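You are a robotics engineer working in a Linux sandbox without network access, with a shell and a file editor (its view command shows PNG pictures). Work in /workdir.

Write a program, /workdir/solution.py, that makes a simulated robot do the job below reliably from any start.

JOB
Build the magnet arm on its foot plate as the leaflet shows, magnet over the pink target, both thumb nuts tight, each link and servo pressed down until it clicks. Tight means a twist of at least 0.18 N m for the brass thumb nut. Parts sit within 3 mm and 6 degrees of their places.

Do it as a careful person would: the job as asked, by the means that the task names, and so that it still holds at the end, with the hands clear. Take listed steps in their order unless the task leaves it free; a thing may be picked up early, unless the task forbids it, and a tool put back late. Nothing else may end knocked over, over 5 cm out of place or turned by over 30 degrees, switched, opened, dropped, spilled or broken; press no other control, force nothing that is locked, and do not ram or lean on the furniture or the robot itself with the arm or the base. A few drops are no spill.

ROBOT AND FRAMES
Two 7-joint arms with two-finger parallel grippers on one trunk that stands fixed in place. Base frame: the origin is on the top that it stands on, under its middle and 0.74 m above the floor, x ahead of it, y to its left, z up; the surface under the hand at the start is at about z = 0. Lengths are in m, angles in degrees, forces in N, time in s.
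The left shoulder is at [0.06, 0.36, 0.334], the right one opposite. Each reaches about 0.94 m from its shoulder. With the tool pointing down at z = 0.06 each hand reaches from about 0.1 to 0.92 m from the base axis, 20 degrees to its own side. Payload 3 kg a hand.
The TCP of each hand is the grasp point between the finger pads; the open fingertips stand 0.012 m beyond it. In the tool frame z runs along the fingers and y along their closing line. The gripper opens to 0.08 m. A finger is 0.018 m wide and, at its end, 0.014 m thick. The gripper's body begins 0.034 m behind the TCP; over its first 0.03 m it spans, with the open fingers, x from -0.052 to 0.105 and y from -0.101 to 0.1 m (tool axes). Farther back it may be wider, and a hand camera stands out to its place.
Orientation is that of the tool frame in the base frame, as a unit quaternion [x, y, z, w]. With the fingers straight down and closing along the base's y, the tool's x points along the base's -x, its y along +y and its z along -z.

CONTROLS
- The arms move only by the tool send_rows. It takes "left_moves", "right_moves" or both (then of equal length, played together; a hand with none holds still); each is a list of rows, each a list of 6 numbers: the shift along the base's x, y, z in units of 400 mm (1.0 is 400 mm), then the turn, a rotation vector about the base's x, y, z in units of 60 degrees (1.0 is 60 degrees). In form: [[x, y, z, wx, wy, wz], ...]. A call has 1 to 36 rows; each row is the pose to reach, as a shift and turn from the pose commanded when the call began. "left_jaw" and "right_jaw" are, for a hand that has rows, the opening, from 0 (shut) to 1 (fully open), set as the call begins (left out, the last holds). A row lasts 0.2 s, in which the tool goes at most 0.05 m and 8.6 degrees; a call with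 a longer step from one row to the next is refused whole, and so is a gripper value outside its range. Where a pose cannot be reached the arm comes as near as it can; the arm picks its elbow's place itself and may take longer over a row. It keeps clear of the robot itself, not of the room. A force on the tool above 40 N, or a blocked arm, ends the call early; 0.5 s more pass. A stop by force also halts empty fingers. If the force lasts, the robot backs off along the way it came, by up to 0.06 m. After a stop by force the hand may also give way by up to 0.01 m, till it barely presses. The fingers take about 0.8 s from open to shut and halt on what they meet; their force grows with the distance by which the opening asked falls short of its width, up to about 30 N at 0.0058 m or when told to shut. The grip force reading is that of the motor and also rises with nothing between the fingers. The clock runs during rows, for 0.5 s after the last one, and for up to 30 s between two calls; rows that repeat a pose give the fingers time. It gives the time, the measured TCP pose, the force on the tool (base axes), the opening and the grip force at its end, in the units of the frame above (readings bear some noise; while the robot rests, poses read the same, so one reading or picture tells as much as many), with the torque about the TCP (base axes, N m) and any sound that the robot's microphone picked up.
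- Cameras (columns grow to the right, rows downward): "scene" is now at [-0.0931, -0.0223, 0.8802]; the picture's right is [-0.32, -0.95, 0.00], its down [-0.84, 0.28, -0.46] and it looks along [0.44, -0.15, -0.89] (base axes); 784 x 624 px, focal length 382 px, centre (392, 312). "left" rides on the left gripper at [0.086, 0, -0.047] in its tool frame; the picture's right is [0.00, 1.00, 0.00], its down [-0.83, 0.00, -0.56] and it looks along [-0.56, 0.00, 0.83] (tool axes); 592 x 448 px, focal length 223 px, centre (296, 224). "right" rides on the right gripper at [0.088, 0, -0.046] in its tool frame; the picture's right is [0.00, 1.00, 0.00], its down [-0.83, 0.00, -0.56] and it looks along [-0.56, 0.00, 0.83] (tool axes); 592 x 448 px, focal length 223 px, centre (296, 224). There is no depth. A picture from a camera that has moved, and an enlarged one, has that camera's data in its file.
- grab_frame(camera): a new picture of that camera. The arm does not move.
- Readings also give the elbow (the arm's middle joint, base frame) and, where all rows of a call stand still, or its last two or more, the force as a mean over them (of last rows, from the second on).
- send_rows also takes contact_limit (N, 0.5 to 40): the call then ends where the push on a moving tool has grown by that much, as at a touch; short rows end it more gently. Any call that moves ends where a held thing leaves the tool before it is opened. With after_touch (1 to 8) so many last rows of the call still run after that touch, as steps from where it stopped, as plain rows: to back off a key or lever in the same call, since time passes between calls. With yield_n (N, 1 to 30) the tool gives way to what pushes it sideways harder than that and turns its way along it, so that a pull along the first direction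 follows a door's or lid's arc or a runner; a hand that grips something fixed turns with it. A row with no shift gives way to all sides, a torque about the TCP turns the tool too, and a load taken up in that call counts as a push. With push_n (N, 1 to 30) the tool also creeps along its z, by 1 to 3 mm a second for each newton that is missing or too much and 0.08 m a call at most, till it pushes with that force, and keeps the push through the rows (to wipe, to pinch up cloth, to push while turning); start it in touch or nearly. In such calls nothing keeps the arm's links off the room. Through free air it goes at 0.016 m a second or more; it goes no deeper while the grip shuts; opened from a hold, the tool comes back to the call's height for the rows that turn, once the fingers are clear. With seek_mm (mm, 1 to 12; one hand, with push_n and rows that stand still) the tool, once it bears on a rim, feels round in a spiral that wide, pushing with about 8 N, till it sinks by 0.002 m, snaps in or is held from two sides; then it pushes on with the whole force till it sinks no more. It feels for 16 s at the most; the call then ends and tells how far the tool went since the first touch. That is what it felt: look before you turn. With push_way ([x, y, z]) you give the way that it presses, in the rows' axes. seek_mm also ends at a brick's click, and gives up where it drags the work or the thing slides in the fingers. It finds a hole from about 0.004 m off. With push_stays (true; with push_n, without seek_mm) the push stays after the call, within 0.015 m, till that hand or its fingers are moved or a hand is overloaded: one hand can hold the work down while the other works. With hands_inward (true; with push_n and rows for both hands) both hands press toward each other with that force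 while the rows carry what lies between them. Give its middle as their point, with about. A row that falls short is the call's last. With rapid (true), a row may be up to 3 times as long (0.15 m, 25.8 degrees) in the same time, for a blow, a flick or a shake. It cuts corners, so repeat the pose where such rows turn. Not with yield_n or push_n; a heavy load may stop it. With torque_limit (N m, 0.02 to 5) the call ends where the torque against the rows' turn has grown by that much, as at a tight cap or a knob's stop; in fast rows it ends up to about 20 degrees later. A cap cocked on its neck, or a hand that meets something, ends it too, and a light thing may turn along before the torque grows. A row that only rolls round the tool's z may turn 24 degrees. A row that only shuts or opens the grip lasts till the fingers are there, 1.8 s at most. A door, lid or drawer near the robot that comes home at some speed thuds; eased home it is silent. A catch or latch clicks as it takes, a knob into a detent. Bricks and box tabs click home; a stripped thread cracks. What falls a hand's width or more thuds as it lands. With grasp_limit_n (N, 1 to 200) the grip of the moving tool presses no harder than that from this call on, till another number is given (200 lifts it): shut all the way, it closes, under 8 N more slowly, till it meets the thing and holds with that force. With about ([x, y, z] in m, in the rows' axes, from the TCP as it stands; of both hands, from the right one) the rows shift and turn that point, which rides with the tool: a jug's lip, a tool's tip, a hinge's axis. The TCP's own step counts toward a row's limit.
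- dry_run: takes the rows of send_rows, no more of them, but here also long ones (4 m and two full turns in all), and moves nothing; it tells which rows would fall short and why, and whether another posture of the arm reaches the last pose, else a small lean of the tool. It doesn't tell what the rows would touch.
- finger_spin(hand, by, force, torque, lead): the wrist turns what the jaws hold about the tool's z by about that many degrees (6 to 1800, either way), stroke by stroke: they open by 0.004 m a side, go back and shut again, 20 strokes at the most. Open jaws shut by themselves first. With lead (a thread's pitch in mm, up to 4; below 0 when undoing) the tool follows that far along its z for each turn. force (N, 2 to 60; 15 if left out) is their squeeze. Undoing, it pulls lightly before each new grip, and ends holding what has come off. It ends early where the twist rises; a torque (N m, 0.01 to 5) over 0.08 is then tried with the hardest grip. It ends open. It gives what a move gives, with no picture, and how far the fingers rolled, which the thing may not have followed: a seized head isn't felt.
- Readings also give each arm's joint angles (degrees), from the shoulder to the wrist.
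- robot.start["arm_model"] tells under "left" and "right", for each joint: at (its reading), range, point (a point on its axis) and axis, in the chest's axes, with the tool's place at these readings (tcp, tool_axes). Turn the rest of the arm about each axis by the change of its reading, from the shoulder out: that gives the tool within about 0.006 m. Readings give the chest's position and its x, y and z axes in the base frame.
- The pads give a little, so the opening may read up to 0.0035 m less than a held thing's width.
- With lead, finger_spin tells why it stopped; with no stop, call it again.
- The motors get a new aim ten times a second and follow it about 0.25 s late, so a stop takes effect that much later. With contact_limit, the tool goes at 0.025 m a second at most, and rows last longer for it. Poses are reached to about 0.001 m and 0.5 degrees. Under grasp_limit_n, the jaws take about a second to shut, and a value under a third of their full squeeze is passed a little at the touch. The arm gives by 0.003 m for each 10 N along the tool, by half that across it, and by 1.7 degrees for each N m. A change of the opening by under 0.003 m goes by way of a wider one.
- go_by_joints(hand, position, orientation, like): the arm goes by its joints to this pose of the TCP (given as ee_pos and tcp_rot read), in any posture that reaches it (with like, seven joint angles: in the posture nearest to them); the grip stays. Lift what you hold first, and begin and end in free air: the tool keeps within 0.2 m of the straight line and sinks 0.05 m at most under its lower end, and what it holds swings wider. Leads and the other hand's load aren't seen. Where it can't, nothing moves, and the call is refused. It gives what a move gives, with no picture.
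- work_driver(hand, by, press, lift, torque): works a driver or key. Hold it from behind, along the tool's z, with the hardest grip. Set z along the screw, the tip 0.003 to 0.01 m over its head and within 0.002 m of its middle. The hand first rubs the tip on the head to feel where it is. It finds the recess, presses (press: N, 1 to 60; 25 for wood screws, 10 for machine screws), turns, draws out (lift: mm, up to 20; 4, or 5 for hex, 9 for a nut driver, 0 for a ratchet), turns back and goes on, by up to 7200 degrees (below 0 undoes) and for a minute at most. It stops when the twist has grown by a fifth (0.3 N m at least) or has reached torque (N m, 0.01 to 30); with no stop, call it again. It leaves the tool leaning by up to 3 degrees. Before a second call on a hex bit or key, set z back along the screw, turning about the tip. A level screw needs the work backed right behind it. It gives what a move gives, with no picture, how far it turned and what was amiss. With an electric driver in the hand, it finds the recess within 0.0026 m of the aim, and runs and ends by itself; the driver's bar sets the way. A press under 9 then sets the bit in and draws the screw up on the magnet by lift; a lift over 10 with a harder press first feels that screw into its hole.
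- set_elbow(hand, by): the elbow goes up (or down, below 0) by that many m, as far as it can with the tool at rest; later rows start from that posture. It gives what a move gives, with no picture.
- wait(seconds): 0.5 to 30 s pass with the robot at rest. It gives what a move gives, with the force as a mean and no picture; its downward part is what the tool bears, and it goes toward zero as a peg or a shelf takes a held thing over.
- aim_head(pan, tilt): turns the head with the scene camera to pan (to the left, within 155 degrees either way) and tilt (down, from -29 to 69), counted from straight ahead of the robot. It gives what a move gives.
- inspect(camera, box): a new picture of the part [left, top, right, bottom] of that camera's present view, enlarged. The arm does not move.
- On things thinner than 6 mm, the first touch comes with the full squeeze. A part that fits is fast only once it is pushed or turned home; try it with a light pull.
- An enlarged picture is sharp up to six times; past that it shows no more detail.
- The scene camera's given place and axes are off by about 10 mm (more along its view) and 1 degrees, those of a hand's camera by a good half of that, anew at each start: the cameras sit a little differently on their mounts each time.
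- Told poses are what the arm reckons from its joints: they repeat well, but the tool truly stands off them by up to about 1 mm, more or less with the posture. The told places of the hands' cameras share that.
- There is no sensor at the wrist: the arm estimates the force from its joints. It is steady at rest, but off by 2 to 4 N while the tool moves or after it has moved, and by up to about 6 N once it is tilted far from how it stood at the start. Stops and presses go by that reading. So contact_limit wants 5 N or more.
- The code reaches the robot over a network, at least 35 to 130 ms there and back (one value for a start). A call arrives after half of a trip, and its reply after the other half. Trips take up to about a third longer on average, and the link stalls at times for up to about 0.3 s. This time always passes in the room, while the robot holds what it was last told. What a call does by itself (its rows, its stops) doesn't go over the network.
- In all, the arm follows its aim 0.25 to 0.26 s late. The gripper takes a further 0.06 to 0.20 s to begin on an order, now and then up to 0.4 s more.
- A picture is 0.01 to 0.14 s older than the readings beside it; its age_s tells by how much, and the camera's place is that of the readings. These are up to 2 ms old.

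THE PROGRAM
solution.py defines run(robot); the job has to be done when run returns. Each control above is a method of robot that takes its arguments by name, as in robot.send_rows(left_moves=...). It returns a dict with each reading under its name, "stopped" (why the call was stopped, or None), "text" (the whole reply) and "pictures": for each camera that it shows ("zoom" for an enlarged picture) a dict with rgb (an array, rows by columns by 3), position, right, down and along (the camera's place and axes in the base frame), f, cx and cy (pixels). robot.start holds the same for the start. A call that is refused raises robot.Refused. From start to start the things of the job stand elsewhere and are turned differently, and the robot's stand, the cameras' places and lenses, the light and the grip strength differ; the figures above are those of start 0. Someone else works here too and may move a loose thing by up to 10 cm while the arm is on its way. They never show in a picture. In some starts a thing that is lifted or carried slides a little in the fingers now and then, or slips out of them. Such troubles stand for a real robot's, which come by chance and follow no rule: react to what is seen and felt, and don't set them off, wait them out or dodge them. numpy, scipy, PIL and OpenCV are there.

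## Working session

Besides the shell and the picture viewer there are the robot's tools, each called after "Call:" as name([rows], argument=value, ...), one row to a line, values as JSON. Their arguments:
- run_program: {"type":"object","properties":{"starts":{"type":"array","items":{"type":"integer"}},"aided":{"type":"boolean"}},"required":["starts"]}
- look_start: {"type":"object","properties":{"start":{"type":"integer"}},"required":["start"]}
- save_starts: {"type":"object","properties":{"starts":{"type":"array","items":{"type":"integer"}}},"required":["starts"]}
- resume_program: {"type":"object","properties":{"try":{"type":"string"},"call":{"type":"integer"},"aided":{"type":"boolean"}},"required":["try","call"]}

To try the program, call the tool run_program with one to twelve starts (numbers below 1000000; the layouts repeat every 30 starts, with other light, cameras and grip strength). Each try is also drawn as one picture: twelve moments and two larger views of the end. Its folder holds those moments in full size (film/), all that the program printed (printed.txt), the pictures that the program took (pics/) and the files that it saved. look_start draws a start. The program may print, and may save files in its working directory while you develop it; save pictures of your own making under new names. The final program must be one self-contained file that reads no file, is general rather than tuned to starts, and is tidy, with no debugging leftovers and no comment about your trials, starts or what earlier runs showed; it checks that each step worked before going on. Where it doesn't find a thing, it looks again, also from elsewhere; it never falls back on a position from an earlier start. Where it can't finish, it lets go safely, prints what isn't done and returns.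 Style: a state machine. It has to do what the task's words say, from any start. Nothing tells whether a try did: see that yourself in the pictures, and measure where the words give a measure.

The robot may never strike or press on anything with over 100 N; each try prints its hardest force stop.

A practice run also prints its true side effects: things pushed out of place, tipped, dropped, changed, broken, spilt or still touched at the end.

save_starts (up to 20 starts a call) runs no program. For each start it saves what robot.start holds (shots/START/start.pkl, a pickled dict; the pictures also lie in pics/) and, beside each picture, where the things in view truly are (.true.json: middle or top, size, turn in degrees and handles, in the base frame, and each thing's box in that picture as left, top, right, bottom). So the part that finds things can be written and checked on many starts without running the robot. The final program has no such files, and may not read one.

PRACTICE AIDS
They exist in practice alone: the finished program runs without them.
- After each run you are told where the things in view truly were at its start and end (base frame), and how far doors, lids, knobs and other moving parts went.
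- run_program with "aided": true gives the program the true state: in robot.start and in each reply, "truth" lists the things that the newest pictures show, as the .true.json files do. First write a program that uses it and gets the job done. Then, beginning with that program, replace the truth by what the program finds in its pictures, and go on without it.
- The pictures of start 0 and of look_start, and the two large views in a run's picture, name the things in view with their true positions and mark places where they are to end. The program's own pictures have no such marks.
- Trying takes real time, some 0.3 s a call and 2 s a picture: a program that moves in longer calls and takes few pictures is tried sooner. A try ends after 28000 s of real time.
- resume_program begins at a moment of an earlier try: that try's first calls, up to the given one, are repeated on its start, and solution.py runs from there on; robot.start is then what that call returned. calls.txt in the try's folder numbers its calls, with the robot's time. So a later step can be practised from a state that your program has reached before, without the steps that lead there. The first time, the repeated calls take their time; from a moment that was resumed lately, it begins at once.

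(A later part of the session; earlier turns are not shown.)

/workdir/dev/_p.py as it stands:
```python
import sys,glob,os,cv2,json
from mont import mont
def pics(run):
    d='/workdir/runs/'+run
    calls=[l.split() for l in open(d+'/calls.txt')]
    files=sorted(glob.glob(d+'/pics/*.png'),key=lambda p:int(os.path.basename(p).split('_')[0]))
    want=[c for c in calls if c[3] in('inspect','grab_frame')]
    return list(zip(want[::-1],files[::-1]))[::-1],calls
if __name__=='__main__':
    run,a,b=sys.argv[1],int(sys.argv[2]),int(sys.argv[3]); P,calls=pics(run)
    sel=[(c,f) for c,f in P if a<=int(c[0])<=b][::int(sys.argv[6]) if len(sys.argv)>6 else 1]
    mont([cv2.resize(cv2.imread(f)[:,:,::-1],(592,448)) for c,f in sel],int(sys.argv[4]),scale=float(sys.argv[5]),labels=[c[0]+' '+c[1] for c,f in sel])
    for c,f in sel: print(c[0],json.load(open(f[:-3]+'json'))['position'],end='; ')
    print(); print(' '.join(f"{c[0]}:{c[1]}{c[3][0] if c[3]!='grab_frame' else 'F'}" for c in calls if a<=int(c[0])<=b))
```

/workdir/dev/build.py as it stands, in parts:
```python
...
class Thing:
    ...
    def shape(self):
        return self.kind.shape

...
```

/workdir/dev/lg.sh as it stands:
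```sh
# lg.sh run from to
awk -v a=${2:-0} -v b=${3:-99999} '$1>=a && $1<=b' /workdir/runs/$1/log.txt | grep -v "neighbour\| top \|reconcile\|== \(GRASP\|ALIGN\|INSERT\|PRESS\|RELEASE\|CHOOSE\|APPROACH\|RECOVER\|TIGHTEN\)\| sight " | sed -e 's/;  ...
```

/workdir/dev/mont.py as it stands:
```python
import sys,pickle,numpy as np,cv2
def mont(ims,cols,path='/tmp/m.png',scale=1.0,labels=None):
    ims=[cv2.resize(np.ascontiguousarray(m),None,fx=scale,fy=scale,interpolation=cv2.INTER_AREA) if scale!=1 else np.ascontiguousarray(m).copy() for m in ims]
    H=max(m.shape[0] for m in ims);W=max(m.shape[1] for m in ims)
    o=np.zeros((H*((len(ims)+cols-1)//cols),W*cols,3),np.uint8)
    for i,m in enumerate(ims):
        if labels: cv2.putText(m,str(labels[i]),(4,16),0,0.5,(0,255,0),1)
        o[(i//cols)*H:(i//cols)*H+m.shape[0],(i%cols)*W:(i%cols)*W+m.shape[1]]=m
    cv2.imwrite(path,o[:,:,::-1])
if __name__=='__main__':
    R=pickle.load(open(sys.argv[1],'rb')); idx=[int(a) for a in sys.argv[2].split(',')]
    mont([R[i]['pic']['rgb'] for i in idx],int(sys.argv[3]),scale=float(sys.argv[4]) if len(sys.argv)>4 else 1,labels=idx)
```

View /tmp/m1.png

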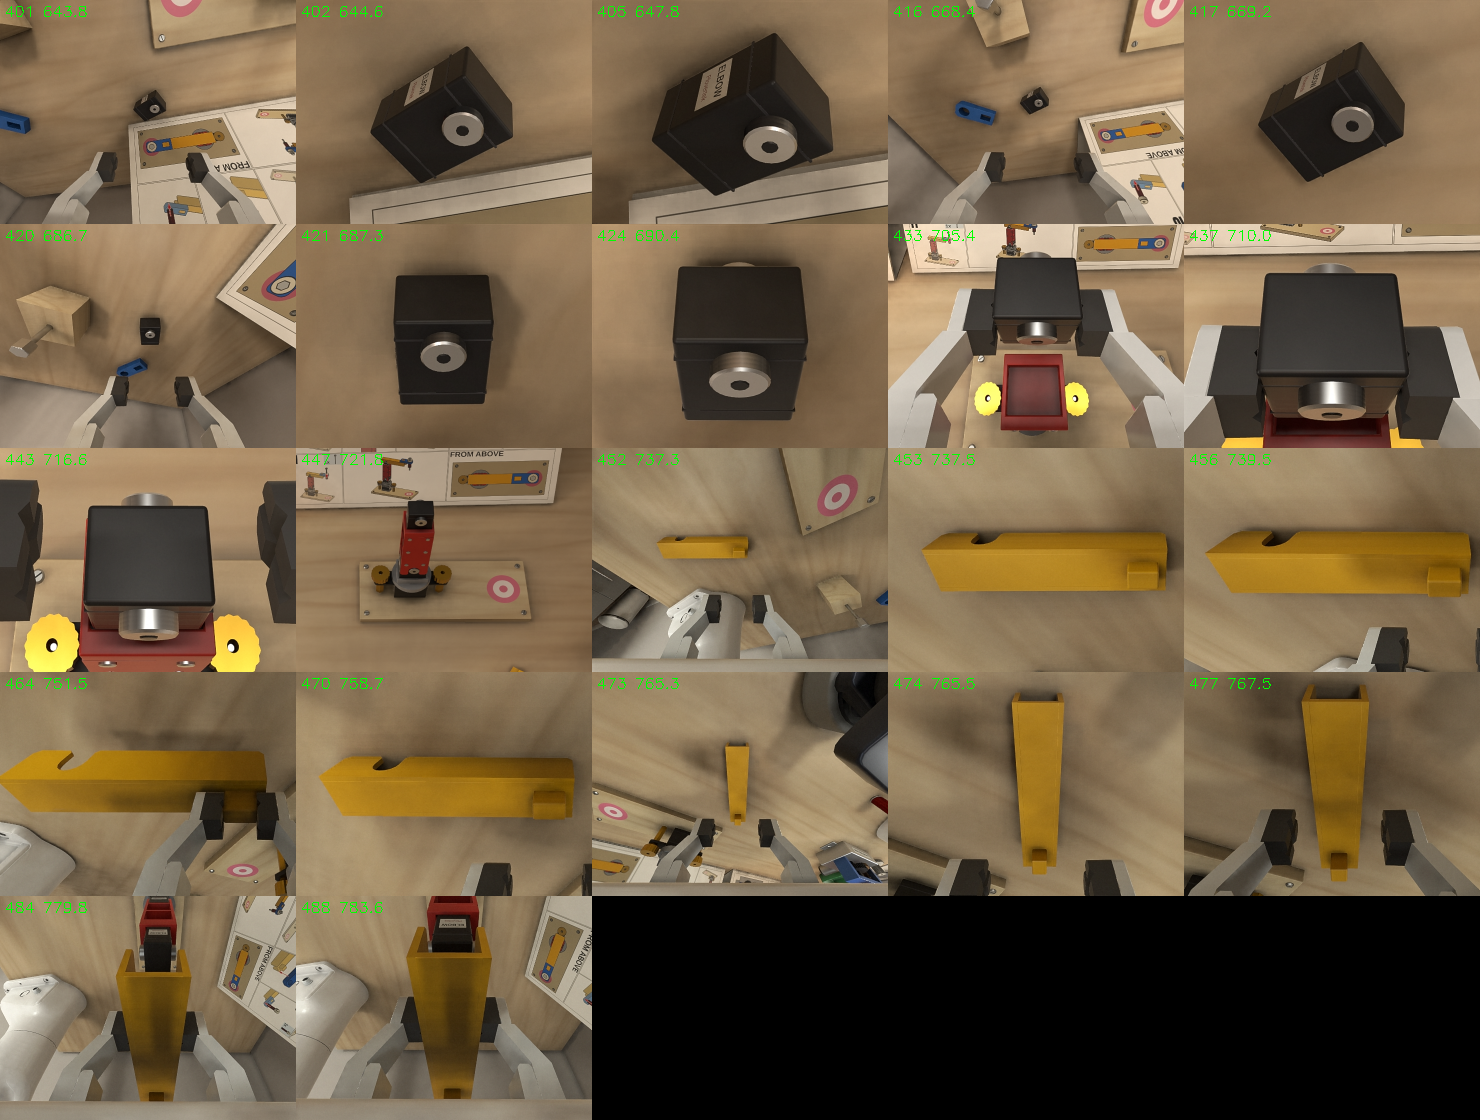

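```bash
cd /workdir/runs; grep -c "" 03[3-7]*/log.txt | wc -l; grep -H "pop" 0[23]*/log.txt | sed 's/.log.txt//; s/; the commanded pose now lies.*got//' | cut -c1-170 | tail -30; for f in 03[4-7]*/log.txt; do awk -v f=${f%/*} '/PLAN/{on=($0~/PLAN elbow/); if(on) p=$6" "$10} on&&/ (slide|seek|push)/{ $1="";$2=""; print f,p,$0}' $f; done | cut -c1-170 | awk 'NR<=60'
```

```text
38
024_start36:392 556s    send_rows {'contact_limit': 9} None heard: pop
024_start40:474 655s    go_by_joints {'hand': 'right'} None heard: pop
030_start68:505 775s    send_rows {} None heard: pop
031_start100:590 898s    send_rows {'push_n': 8, 'seek_mm': 3, 'push_way': [0, 0, -1]} stopped in row 2 (right hand): it sank and bears again, or is held from two sides; 
031_start109:585 861s    send_rows {} None heard: pop, pop, pop, thud
034_start100:1064 1414s    send_rows {'push_n': 17, 'push_way': [0, 0, -1]} None heard: pop, thud
036_start169:637 952s    send_rows {'contact_limit': 6} stopped in row 2 (left hand): the force on the tool changed by as much as was asked heard: pop, thud
035_start120 right 30>30   seek off [-2.7,-0.9,-0.5] rot [0.813,0.093,-0.122] F [-0.8,0.6,2.3] T [0.16,-0.17,0.03] w 29.6
035_start122 left -30>-30   slide off [-0.,-0.5,1.1] rot [-0.297,-0.286,-0.172] F [-0.5,0.7,2.6] T [0.15,0.01,0.14] w 30.2
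035_start125 right 15>15   slide off [0.171,0.093,0.725] rot [0.351,-0.28,0.221] F [1.7,0.6,-0.8] T [0.3,0.07,0.21] w 29.4
035_start126 left 1>0   slide off [-0.292,0.143,0.654] rot [-0.201,-0.393,0.245] F [-0.8,-0.6,-0.4] T [0.,0.01,0.05] w 30.6
035_start129 right 45>45   slide off [-0.1,1.8,-0.3] rot [0.354,0.321,-0.233] F [-3.4,2.7,-1.4] T [0.09,-0.22,0.37] w 30.2
035_start131 right 15>15   slide off [0.396,-0.307,-0.025] rot [-0.027,-0.024,-0.022] F [0.6,-0.6,-1.5] T [0.27,-0.08,-0.07] w 29.6
035_start132 left 0>0   slide off [-0.3,-0.,1.4] rot [0.787,-0.172,-0.172] F [0.4,0.3,0.1] T [-0.04,0.21,0.01] w 29.7
035_start134 left -1>0   slide off [-0.1,-0.5,1.4] rot [0.123,-0.148,0.1] F [-1.1,-0.1,-2.] T [-0.25,-0.13,0.] w 29.7
035_start135 left -0>0   slide off [-1.4,-0.7,1.2] rot [-0.3,-0.7,1.2] F [0.5,2.4,0.9] T [-0.36,-0.03,-0.19] w 29.4
035_start137 left -15>-15   slide off [0.1,-0.6,1.2] rot [-0.093,-0.098,0.085] F [1.2,-1.7,-1.8] T [0.03,-0.01,-0.18] w 30.4
035_start138 left -0>0   slide off [-0.093,-0.225,0.705] rot [-0.338,-0.031,-0.056] F [-2.1,0.8,-1.2] T [0.05,-0.39,-0.07] w 29.6
036_start150 right 19>-60   slide off [-1.1,-0.1,1.] rot [0.002,-0.381,0.485] F [-2.7,-0.2,0.] T [-0.09,-0.13,0.34] w 29.7
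036_start151 right -0>0   seek off [-0.967,0.091,0.87] rot [-0.319,-0.107,-0.261] F [1.1,0.3,2.1] T [0.15,0.17,-0.11] w 29.5
036_start153 left 0>0   slide off [-0.672,-0.115,0.355] rot [0.083,-0.058,0.06] F [-0.3,0.9,-1.5] T [-0.11,-0.05,-0.06] w 29.5
036_start154 left -30>-30   slide off [-0.1,-0.7,1.2] rot [-0.227,-0.3,-0.099] F [-2.2,0.3,1.5] T [0.24,0.09,0.1] w 29.6
036_start155 left -0>0   slide off [0.09,-0.035,0.894] rot [0.229,-0.045,0.004] F [1.2,2.3,-0.8] T [-0.37,0.18,-0.16] w 29.5
036_start157 right -0>0   slide off [-0.1,-0.,1.6] rot [0.447,0.304,0.189] F [-0.7,-0.1,-3.1] T [-0.07,0.17,0.05] w 29.6
036_start158 right 0>0   slide off [0.2,0.1,1.4] rot [0.854,-0.102,0.251] F [0.8,0.4,-0.1] T [0.02,0.12,-0.08] w 29.5
036_start160 left -0>0   slide off [-0.615,0.128,0.412] rot [0.039,0.081,0.03] F [-0.6,1.4,-1.1] T [0.02,0.25,-0.03] w 29.4
036_start163 left 0>0   slide off [0.3,-0.2,3.4] rot [-0.305,0.171,-0.111] F [0.,0.1,-1.3] T [0.24,-0.26,0.08] w 29.6
036_start164 left 1>0   slide off [-0.1,-0.2,1.7] rot [0.58,-0.09,0.053] F [-0.1,1.3,0.4] T [-0.1,0.06,-0.04] w 29.6
036_start166 left 0>0   slide off [-0.649,0.276,0.005] rot [0.264,0.004,0.103] F [-3.4,1.1,-1.9] T [0.,-0.47,0.13] w 29.6
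036_start169 left 0>0   slide off [0.05,-0.239,0.89] rot [0.387,0.065,0.096] F [1.2,-0.8,-3.] T [-0.01,0.,-0.08] w 29.7
037_start188 left -0>0   slide off [0.2,0.3,1.5] rot [0.404,-0.053,0.179] F [0.5,-1.3,-1.9] T [0.14,0.06,-0.1] w 29.7
037_start189 right 45>45   slide off [-0.1,1.5,-0.3] rot [-0.227,-0.35,0.075] F [-0.8,0.2,0.9] T [0.5,0.02,0.63] w 30.2
037_start190 left -0>0   slide off [0.098,-0.062,0.739] rot [0.238,0.041,0.367] F [-1.1,0.2,1.3] T [0.06,-0.37,0.18] w 29.7
037_start191 right 15>15   slide off [0.232,-0.045,-0.306] rot [-0.334,0.032,0.261] F [1.1,-2.3,1.1] T [-0.25,0.26,-0.36] w 29.7
037_start192 left 0>0   seek off [0.1,0.5,2.2] rot [0.186,-0.394,0.026] F [-2.6,-1.7,0.9] T [0.18,-0.3,0.11] w 29.6
037_start193 left 0>0   slide off [0.9,-0.3,1.1] rot [0.201,-0.127,-0.118] F [2.5,0.9,1.8] T [-0.16,0.46,0.04] w 29.6
037_start194 left -1>0   slide off [0.599,0.061,0.637] rot [0.211,-0.13,0.053] F [0.,-1.,0.3] T [0.04,-0.2,0.16] w 29.3
037_start195 left 0>0   slide off [0.,-0.9,1.1] rot [-0.057,0.175,-0.01] F [-2.2,0.8,1.3] T [-0.26,-0.08,0.04] w 30.4
037_start196 left 0>0   slide off [-0.163,-0.827,0.58] rot [0.565,0.34,-0.254] F [-0.4,-0.6,0.5] T [0.04,-0.07,-0.05] w 29.7
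037_start197 left -15>-15   slide off [0.1,-0.7,1.] rot [0.032,0.043,-0.128] F [0.,-1.,-2.2] T [-0.06,-0.09,0.02] w 30.4
037_start198 left -0>0   slide off [0.025,-0.212,0.424] rot [0.037,-0.105,0.117] F [0.4,0.7,0.] T [-0.2,-0.14,-0.15] w 29.7
037_start199 left -0>0   slide off [-1.3,-0.4,0.3] rot [-0.223,-0.098,0.086] F [-0.7,0.2,-4.5] T [-0.08,0.1,0.06] w 29.7
```

```bash
cd /workdir/runs; for r in 024_start36 024_start40 030_start68; do echo $r; grep "heard\|PLAN\|TROUBLE" $r/log.txt | sed 's/; the commanded pose now lies.*got//; s/the force on the tool changed by as much as was asked/TOUCH/' | awk '/PLAN.* red link/{on=1} on' | cut -c1-130 | head -14; done; for s in "red link" "yellow link" "elbow" "shoulder"; do echo $s; for f in 03[4-7]*/log.txt; do awk -v s="PLAN $s" '/PLAN/{on=index($0,s)} on&&/heard.*snap/{print $3,$4,$5}' $f; done | sort | uniq -c; done
```

```text
024_start36
324 473s PLAN red link right grip 24 yaw 90 lean 45 cost 21.7 from [0.203,-0.431] to [0.354,0.031,0.088]
348 504s    send_rows {'contact_limit': 6} stopped in row 6 (right hand): TOUCH heard: snap
351 506s PLAN elbow servo left grip 14 yaw 0 lean 0 cost 9.7 from [0.28,-0.299] to [0.354,0.031,0.185]
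376 536s    send_rows {'contact_limit': 6} stopped in row 3 (left hand): TOUCH heard: snap
379 538s PLAN MOVE yellow link right grip 56 yaw 90 lean 0 cost 11.9 from [0.453,-0.074] to [0.44,-0.43,0.]
392 556s    send_rows {'contact_limit': 9} None heard: pop
401 567s PLAN yellow link right grip 7 yaw 0 lean 0 cost 6.5 from [0.44,-0.43] to [0.354,-0.01,0.206]
426 595s    send_rows {'contact_limit': 6} stopped in row 5 (right hand): TOUCH heard: snap
427 597s    send_rows {'right_jaw': 0.4975} None heard: thud
429 598s TROUBLE release check
429 598s PLAN blue magnet bracket left grip 18 yaw 90 lean -15 cost 13.4 from [0.082,-0.201] to [0.354,-0.087,0.23]
450 624s TROUBLE the yellow link is not to be made out
452 625s TROUBLE the yellow link is not to be made out
455 627s TROUBLE the yellow link is not to be made out
024_start40
97 134s PLAN MOVE red link right grip 0 yaw 0 lean 0 cost 2.8 from [0.236,0.026] to [0.18,0.09,0.]
116 179s PLAN brass thumb nut left grip 1 yaw 30 lean 0 cost 2.1 from [0.431,0.178] to [0.355,0.073,0.049]
133 204s TROUBLE the brass thumb nut slipped out of the left hand
140 211s PLAN brass thumb nut right grip 0 yaw 0 lean 0 cost 4.3 from [0.425,0.161] to [0.355,0.073,0.049]
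223 335s PLAN brass thumb nut left grip 2 yaw 60 lean 0 cost 6.3 from [0.417,0.373] to [0.355,-0.013,0.049]
308 462s PLAN grey turntable right grip 1 yaw 180 lean 0 cost 2.0 from [0.449,-0.073] to [0.355,0.03,0.053]
320 477s TROUBLE the grey turntable is not where it was
327 484s PLAN grey turntable left grip 1 yaw 180 lean 0 cost 3.8 from [0.455,0.023] to [0.355,0.03,0.053]
352 512s    send_rows {'contact_limit': 6} stopped in row 6 (left hand): TOUCH heard: snap
356 516s PLAN shoulder servo right grip 0 yaw 90 lean 0 cost 2.6 from [0.259,-0.057] to [0.355,0.03,0.062]
381 548s    send_rows {'contact_limit': 6} stopped in row 3 (right hand): TOUCH heard: snap
384 550s PLAN red link right grip 0 yaw 0 lean 0 cost 3.7 from [0.181,0.09] to [0.355,0.03,0.088]
408 576s    send_rows {'contact_limit': 6} stopped in row 6 (right hand): TOUCH heard: snap
411 579s PLAN elbow servo left grip 0 yaw 90 lean 0 cost 6.8 from [0.338,-0.378] to [0.355,0.03,0.185]
030_start68
red link
     36 send_rows {'contact_limit': 6}
yellow link
     33 send_rows {'contact_limit': 6}
      1 send_rows {'push_n': 15.399999999999999,
elbow
     32 send_rows {'contact_limit': 6}
      3 send_rows {'push_n': 8,
shoulder
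     24 send_rows {'contact_limit': 6}
      1 send_rows {'push_n': 18.2,
     11 send_rows {'push_n': 8,
```

```bash
cd /workdir/dev; python -B _p.py 039_start238 325 428 6 0.42 | cut -c1-1500; cp /tmp/m.png /tmp/m1.png
```

```text
Traceback (most recent call last):
  File "/workdir/dev/_p.py", line 12, in <module>
    mont([cv2.resize(cv2.imread(f)[:,:,::-1],(592,448)) for c,f in sel],int(sys.argv[4]),scale=float(sys.argv[5]),labels=[c[0]+' '+c[1] for c,f in sel])
    ~~~~^^^^^^^^^^^^^^^^^^^^^^^^^^^^^^^^^^^^^^^^^^^^^^^^^^^^^^^^^^^^^^^^^^^^^^^^^^^^^^^^^^^^^^^^^^^^^^^^^^^^^^^^^^^^^^^^^^^^^^^^^^^^^^^^^^^^^^^^^^^^^^^^
  File "/workdir/dev/mont.py", line 4, in mont
    H=max(m.shape[0] for m in ims);W=max(m.shape[1] for m in ims)
ValueError: max() iterable argument is empty
```

View /tmp/m1.png

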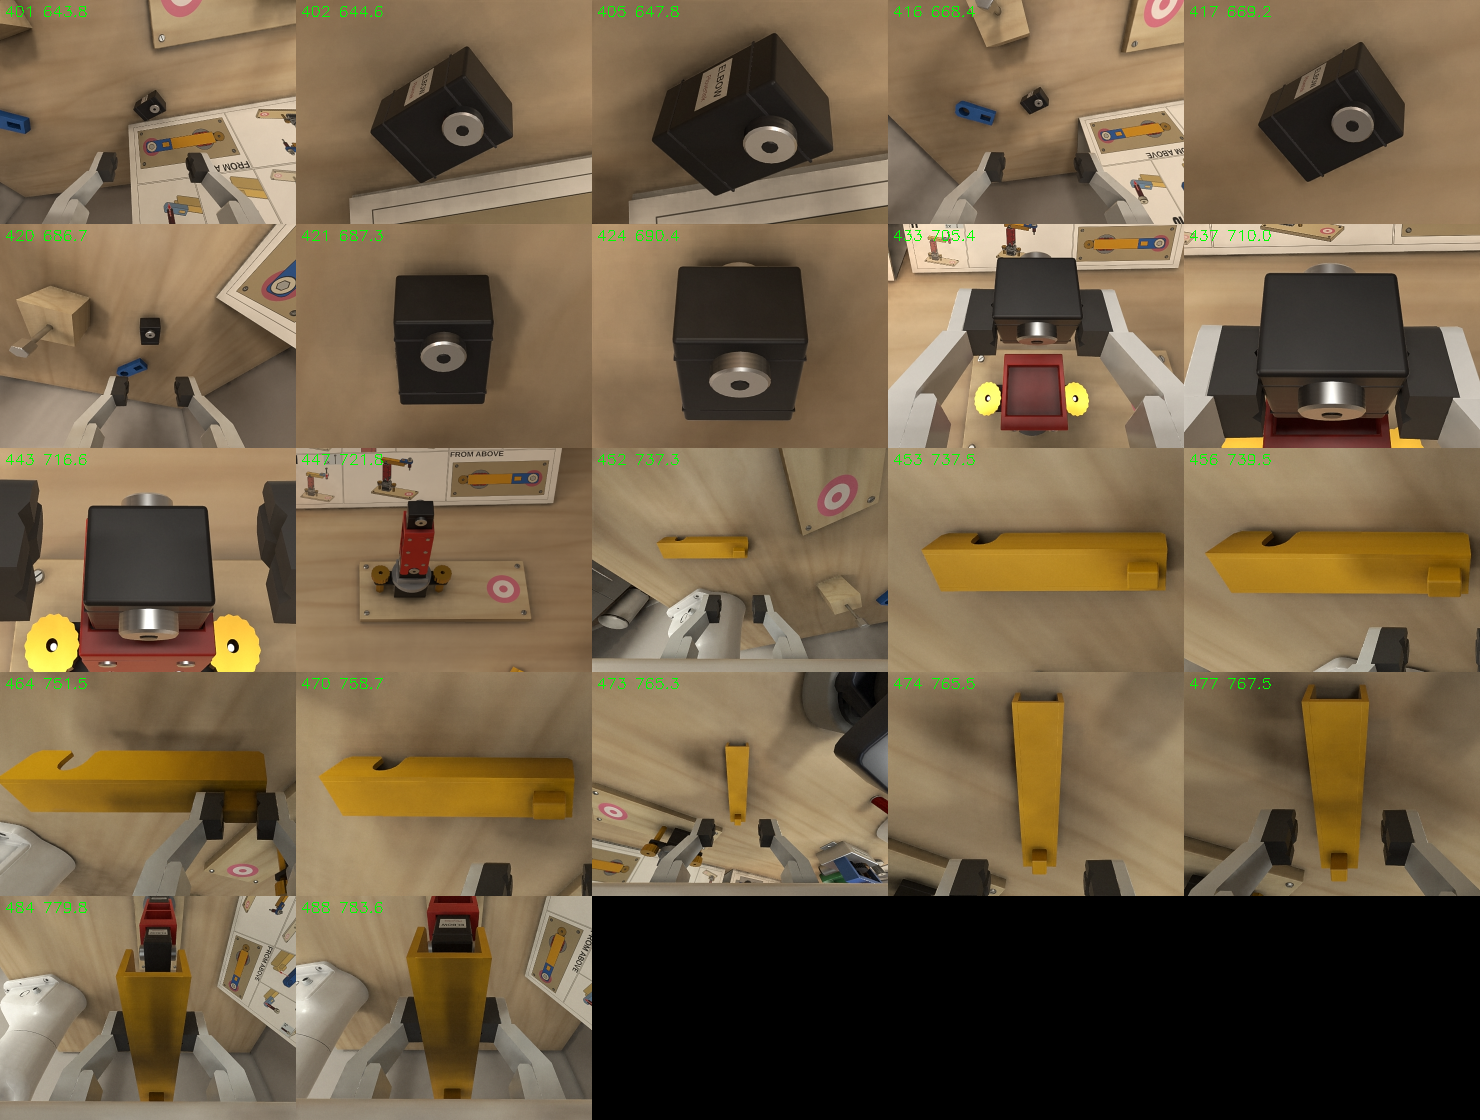

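```bash
cd /workdir/dev; python -B _p.py 039_start238 285 428 4 0.45 | cut -c1-1900; cp /tmp/m.png /tmp/m1.png; python -B - <<'EOF'
import cv2,glob,numpy as np
a=cv2.imread('/tmp/m1.png'); fs=sorted(glob.glob('/workdir/runs/039_start238/film/*.png')); print([f.split('/')[-1] for f in fs])
b=np.hstack([cv2.resize(cv2.imread(f),(a.shape[1]//2,int(a.shape[1]//2*624/784))) for f in fs[-2:]])
cv2.imwrite('/tmp/m1.png',np.vstack([a[:,:b.shape[1]],b]))
EOF
```

```text
290 [0.3526, -0.0298, 0.1834]; 294 [0.3543, -0.054, 0.1374]; 300 [0.353, -0.0555, 0.1743]; 303 [0.1642, 0.047, 0.1771]; 304 [0.1647, 0.0468, 0.1771]; 307 [0.1655, 0.0469, 0.1289]; 316 [0.2565, 0.0331, 0.3135]; 317 [0.2565, 0.0331, 0.3134]; 320 [-0.0888, -0.0002, 0.8808]; 321 [-0.0887, -0.0002, 0.8808]; 
285:454.3s 286:456.4s 287:457.9s 288:459.1s 289:463.0g 290:463.2i 291:464.4s 292:465.5s 293:467.1s 294:467.2i 295:468.2s 296:470.1s 297:471.1s 298:472.1s 299:473.6s 300:473.6i 301:478.4s 302:480.2g 303:480.3F 304:480.6i 305:481.2d 306:482.4s 307:482.5i 308:483.4s 309:485.5s 310:487.0s 311:488.2s 312:490.9g 313:492.1s 314:493.9s 315:495.4s 316:495.5F 317:495.9i 318:502.9g 319:504.6g 320:504.7i 321:505.9i 322:524.8s 323:533.3g 324:535.3g 325:537.4g 326:539.3g 327:546.7s 328:548.0s 329:554.8s 330:556.9g 331:558.8g 332:561.0g 333:562.8g 334:564.1g 335:564.9s 336:565.8s 337:567.5s 338:574.4s 339:576.3g 340:577.2s 341:578.0s 342:579.8s 343:586.2s 344:588.7g 345:590.8g 346:604.0s 347:605.9s 348:606.9s 349:613.8s 350:615.7g 351:619.2s 352:620.7g 353:626.2s 354:627.8s 355:636.5s 356:638.8g 357:640.9g 358:642.9g 359:644.1g 360:644.9s 361:645.8s 362:647.6s 363:655.4s 364:657.3g 365:658.2s 366:659.0s 367:660.8s 368:667.9s 369:670.3g 370:672.7g 371:674.0s 372:682.0s 373:684.1s 374:690.6s 375:692.4g 376:694.0s 377:701.0s 378:703.3s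 379:709.3s 380:711.3g 381:713.2g 382:715.1g 383:716.4g 384:717.2s 385:718.5s 386:720.2g 387:722.0g 388:723.9g 389:725.6g
['00_0s.png', '01_26s.png', '02_64s.png', '03_87s.png', '04_118s.png', '05_168s.png', '06_211s.png', '07_299s.png', '08_370s.png', '09_458s.png', '10_655s.png', '11_726s.png']
```

View /tmp/m1.png

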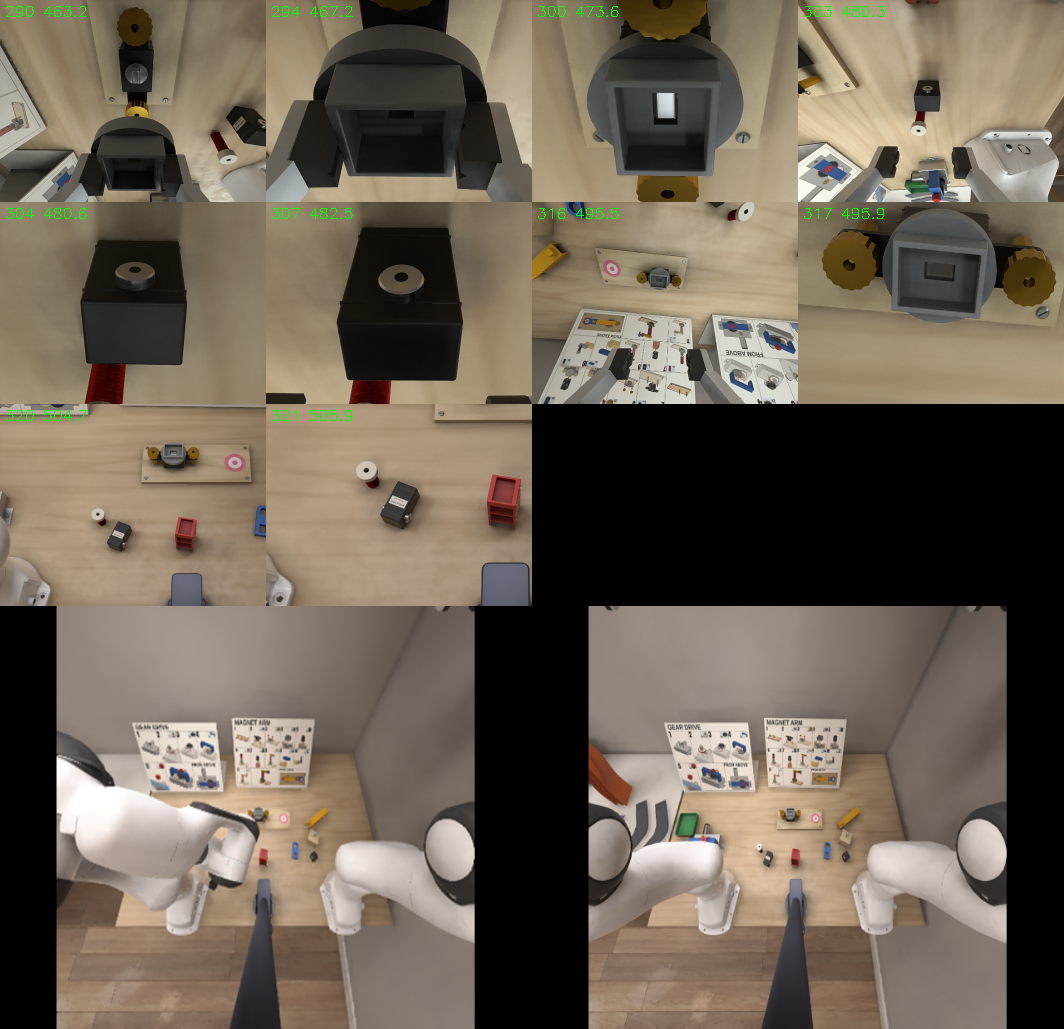

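```bash
cd /workdir/dev; python -B _p.py 039_start239 160 308 7 0.36 | tail -1 | cut -c1-1700; cp /tmp/m.png /tmp/m1.png; python -B _p.py 039_start237 255 464 7 0.36 2 | tail -1 | cut -c1-1700; cp /tmp/m.png /tmp/m2.png; cat mc.py | head -50
```

```text
160:244.7s 161:247.4s 162:248.8s 163:251.3s 164:252.1s 165:253.2s 166:256.0s 167:257.3s 168:260.0s 169:260.7s 170:261.7s 171:263.9s 172:265.1s 173:267.0s 174:267.8s 175:268.7s 176:269.8s 177:269.8i 178:271.3s 179:271.3i 180:276.4s 181:277.8s 182:279.1s 183:279.2i 184:290.1g 185:292.1g 186:294.1g 187:295.0s 188:297.5g 189:299.1g 190:299.2F 191:299.5i 192:300.1d 193:301.3s 194:301.3i 195:302.5s 196:304.4s 197:308.2s 198:308.9s 199:314.1s 200:314.8s 201:316.6s 202:317.3s 203:319.5s 204:321.2s 205:322.6s 206:322.7F 207:323.0i 208:332.2i 209:363.8g 210:366.1g 211:366.8s 212:368.8g 213:370.6g 214:371.6s 215:371.6F 216:372.1i 217:375.8d 218:377.0s 219:377.0i 220:380.2s 221:382.2s 222:386.1s 223:386.9s 224:392.4s 225:393.4s 226:395.3s 227:396.1s 228:398.2s 229:399.9s 230:401.4s 231:401.4F 232:401.7i 233:432.9g 234:434.7g 235:436.6g 236:437.8s 237:437.8F 238:438.1i 239:468.1g 240:470.0g 241:472.9g 242:474.8g 243:476.7g 244:478.1s 245:478.1F 246:478.5i 247:490.2i 248:519.5g 249:521.5g 250:523.4g 251:525.5g 252:527.5g 253:528.2s 254:528.3F 255:528.6i 256:558.3g 257:560.3g 258:562.4g 259:564.5g 260:566.4g 261:567.2s 262:567.2F 263:567.5i 264:579.0i 265:610.8g 266:612.9g 267:614.8g 268:616.9g 269:618.9g 270:619.6s 271:619.7F 272:620.0i 273:649.2g 274:651.1g 275:653.2g 276:655.1g 277:657.1g 278:657.8s 279:657.9F 280:658.1i 281:669.5i 282:698.6g 283:700.6g 284:702.5g 285:704.6g 286:706.6g 287:707.4s 288:707.4F 289:707.7i 290:735.7g 291:737.7g 292:739.7g 293:741.6g 294:743.6g 295:744.3s 296:744.4F 297:744.5i 298:752.8i 299:777.0g 300:779.1g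 301:781.0g 302:783.1g 303:785.1g 304:785.9s 305:785.9F 306:786.1i 307:803.0g 308:805.0g
255:392.6s 256:394.2s 257:396.9s 258:397.7s 259:398.9s 260:401.9s 261:403.5s 262:406.1s 263:407.0s 264:408.0s 265:410.8s 266:412.2s 267:414.7s 268:415.5s 269:416.7s 270:419.9s 271:421.4s 272:423.8s 273:424.6s 274:425.9s 275:428.7s 276:430.3s 277:432.7s 278:433.6s 279:434.6s 280:436.2s 281:437.8s 282:439.2s 283:440.0s 284:441.2s 285:442.3s 286:442.4i 287:444.0s 288:444.2i 289:445.8s 290:446.9s 291:448.1s 292:448.9s 293:449.9s 294:453.0s 295:453.1i 296:454.8s 297:454.9i 298:459.1s 299:460.6s 300:462.0s 301:462.1i 302:485.7g 303:487.7g 304:489.7g 305:491.5s 306:494.6g 307:497.4g 308:498.4s 309:499.4s 310:499.5F 311:499.8i 312:500.5d 313:501.7s 314:501.9i 315:502.9s 316:504.9s 317:510.6s 318:511.4s 319:519.2s 320:520.0s 321:522.0s 322:522.9s 323:525.1s 324:526.9s 325:528.4s 326:528.6F 327:529.4i 328:553.6g 329:556.6g 330:557.9s 331:559.6g 332:561.5g 333:563.1g 334:565.2g 335:566.8g 336:567.6s 337:568.5s 338:570.4s 339:589.6s 340:590.9g 341:591.9s 342:592.7s 343:594.5s 344:610.5s 345:618.6s 346:620.4s 347:640.9s 348:642.9g 349:644.7g 350:645.8s 351:646.6s 352:648.5s 353:663.9s 354:671.0s 355:672.8s 356:690.3g 357:692.0g 358:693.8g 359:695.7g 360:696.7s 361:699.4g 362:701.5g 363:701.7F 364:702.4i 365:704.5d 366:705.7s 367:705.9i 368:708.4s 369:710.4s 370:715.2s 371:716.0s 372:722.9s 373:723.7s 374:725.5s 375:726.3s 376:728.2s 377:729.9s 378:731.6s 379:731.7F 380:732.4i 381:763.3g 382:765.6g 383:767.0s 384:791.7s 385:794.2g 386:796.5g 387:796.6F 388:797.4i 389:799.4d 390:800.6s 391:800.7i 392:802.8s 393:804.9s 394:809.3s 395:810.1s 396:816.9s 397:817.8s 398:819.6s 399:820.4s 400:822.2s 401:824.3s 402:826.0s 403:826.1F 404:826.6i 405:856.1s 406:857.9g 407:859.5g 408:859.7F 409:86
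from p1 import *
import copy
from dbg import fmt
def sample(seed):
    r=np.random.default_rng(seed); s=seed%20; j,R=world(s); sc=j.scene
    for _ in range(200):
        n=int(r.integers(1,12)); due=[t for t in sc.loose if t.kind is STEPS[n].kind]
        if due: break
    for m in range(1,n):
        d=[t for t in sc.loose if t.kind is STEPS[m].kind]
        if d: sc.forget(d[0])
        sc.built.append(Thing(STEPS[m].kind,sc.seat(m)))
    due=[t for t in sc.loose if t.kind is STEPS[n].kind]
    if not due: return None
    th=due[0]; k=th.kind; sc.forget(th); obs=np.r_[sc.obstacles(),MAST,j.rig.feet]; drop=(seed%2==0 and seed<1000) or k is CORE
    tree=cKDTree(obs[:,:3])
    for _ in range(300):
        if drop:
            p=th.middle+(sc.seat(n)[:3,3]-th.middle)*r.uniform(0,1)+r.normal(0,.05,3)
            up=r.uniform()<{CORE:0,COIL:.15,RED_LINK:.3}.get(k,.6); rest=k.rests[0] if up or k is CORE else k.rests[int(r.integers(1,len(k.rests)))]
            if k is COIL and not up: rest=k.rests[1]
            if k is BRACKET and tilt(rest)>170: rest=k.rests[0]
            pose=frame(p*(1,1,0))@turn('z',r.uniform(0,360))@frame(-carry(rest,k.shape.middle)*(1,1,0))@rest
        elif seed==1041: pose=frame((.027,.139,0))@turn('z',r.uniform(0,360))
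        else:
            pose=frame(turn('z',r.uniform(0,360))[:3,0]*r.uniform(.03,.1))@th.pose
        for floor in (0,.0121):
            P=raised(pose,floor); pts=carry(P,k.shape.cloud); loc=carry(inverse(sc.built[0].pose),carry(P,k.centre))
            on=abs(loc[1])<.045 and -.067<loc[0]<.167
            d,i=tree.query(pts); ok=(d-obs[i,3]>(-.0025 if floor else 0 if drop else .008)).all() and on==bool(floor) and (drop or not floor) and pts[:,0].min()>-.03 and pts[:,1].min()>sc.wall
            if ok: break
        if ok: break
    else: return None
    th=Thing(k,P).laid(); sc.loose.append(th)
    for o in due[1:]: sc.forget(o); sc.clutter=np.r_[sc.clutter,spheres(carry(o.pose,o.shape.cloud),.002)]
    return j,th,drop
def trial(seed):
    x=sample(seed)
    if not x: return None
    j,th,drop=x; sc=j.scene; k=th.kind; t0=time.process_time(); out=[]; head=f"{seed} {'drop' if drop else 'move'} {k.name} tilt {tilt(th.pose):.0f} at {fmt(th.middle)} ty {sc.built[0].pose[1,3]:.2f}"
    j.planner.rescue=lambda:None; R=j.rig.robot; fails=0
    for _ in range(8):
        p=None; R.det=0
        try:
            j.choose(); p=j.plan; a,t,g=p.arm,p.thing,p.grip
            out.append(f"{'' if p.step else 'TUG' if g.loose else 'MOVE'}{t.kind.name[:4]}:{a.name[0]}{p.cost:.0f}"+(f'!{sc.caution}' if sc.caution<1 else '')+(f'^{p.short*1000:.0f}' if p.short else ''))
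            j.free_space(a); pose,acc=j.pick_access(sc.space(a,[t])); a.jaws(g.opening); sc.space(a).travel(acc.far,acc.joints); a.glide(pose); out[-1]+='.'
            a.jaws(g.width); sc.forget(t)
            if g.loose: a.glide(p.goal@g.pose); p.retreat=unit(acc.far[:3,3]-pose[:3,3]); j.leave(p)
            else:
```

View /tmp/m1.png

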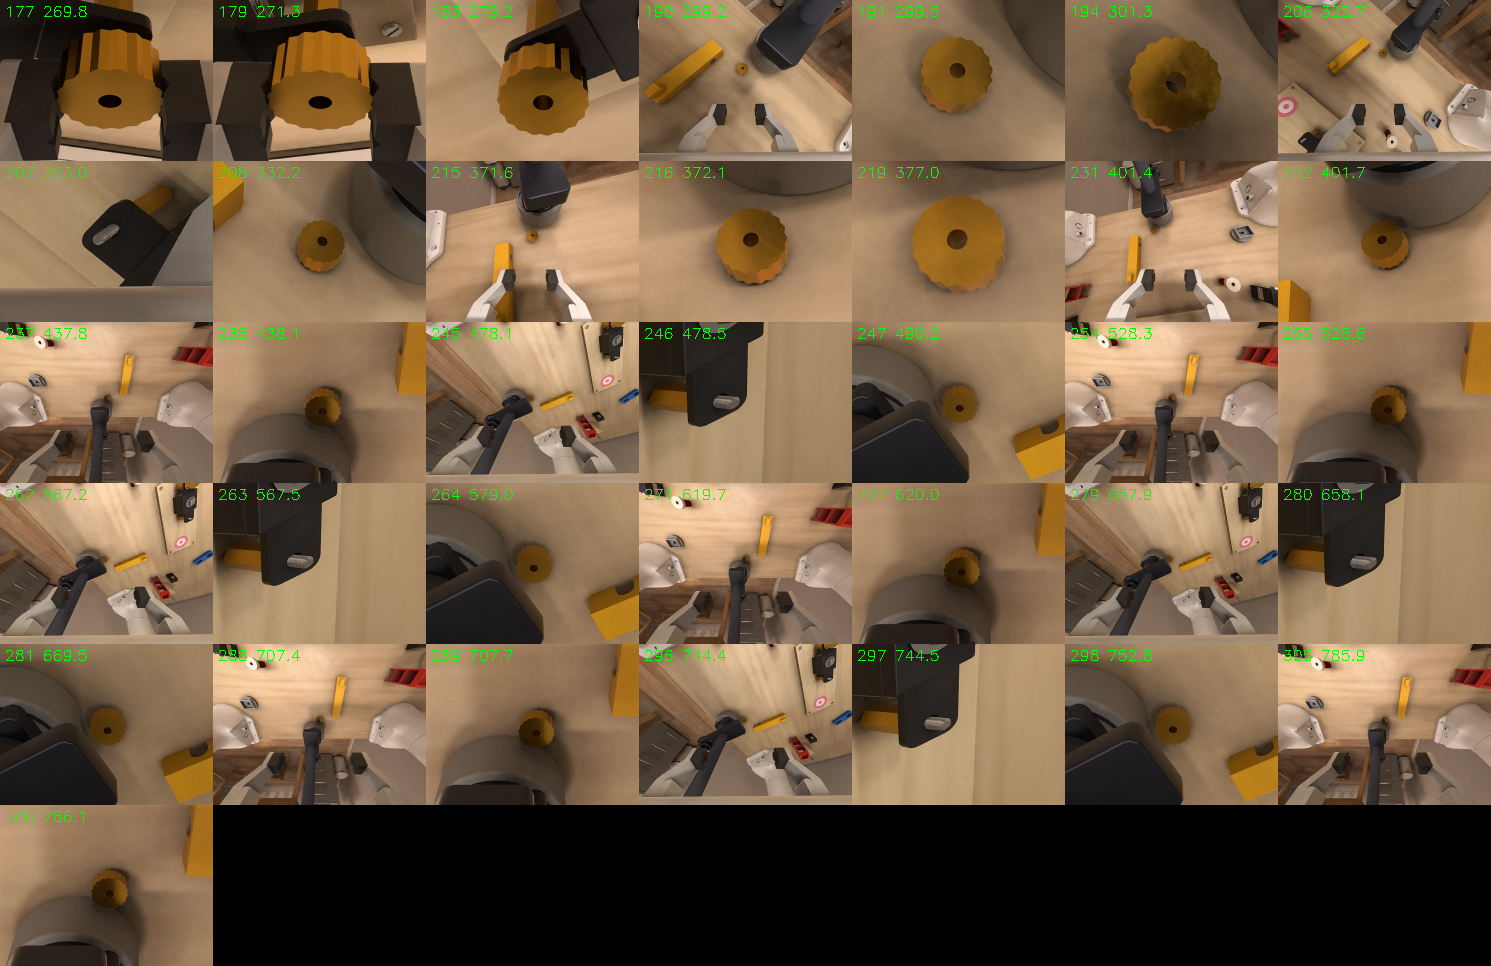

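```bash
cd /workdir; ls; wc -l src/*; ls runs | tail -20
```

```text
dev
pics
runs
shots
solution.py
src
src_old
start0
     7 src/0_doc.txt
   113 src/a_geometry.py
   107 src/b_kinematics.py
   181 src/c_shapes.py
   378 src/d_parts.py
   178 src/e_fitting.py
    69 src/f_body.py
   207 src/g_rig.py
   305 src/h_space.py
   167 src/i_finding.py
   301 src/j_scene.py
   265 src/k_planner.py
   649 src/l_job.py
  2927 total
038_start22
038_start23
038_start24
038_start25
038_start26
038_start27
038_start28
038_start29
039_start230
039_start231
039_start232
039_start233
039_start234
039_start235
039_start236
039_start237
039_start238
039_start239
039_start242
039_start245
```

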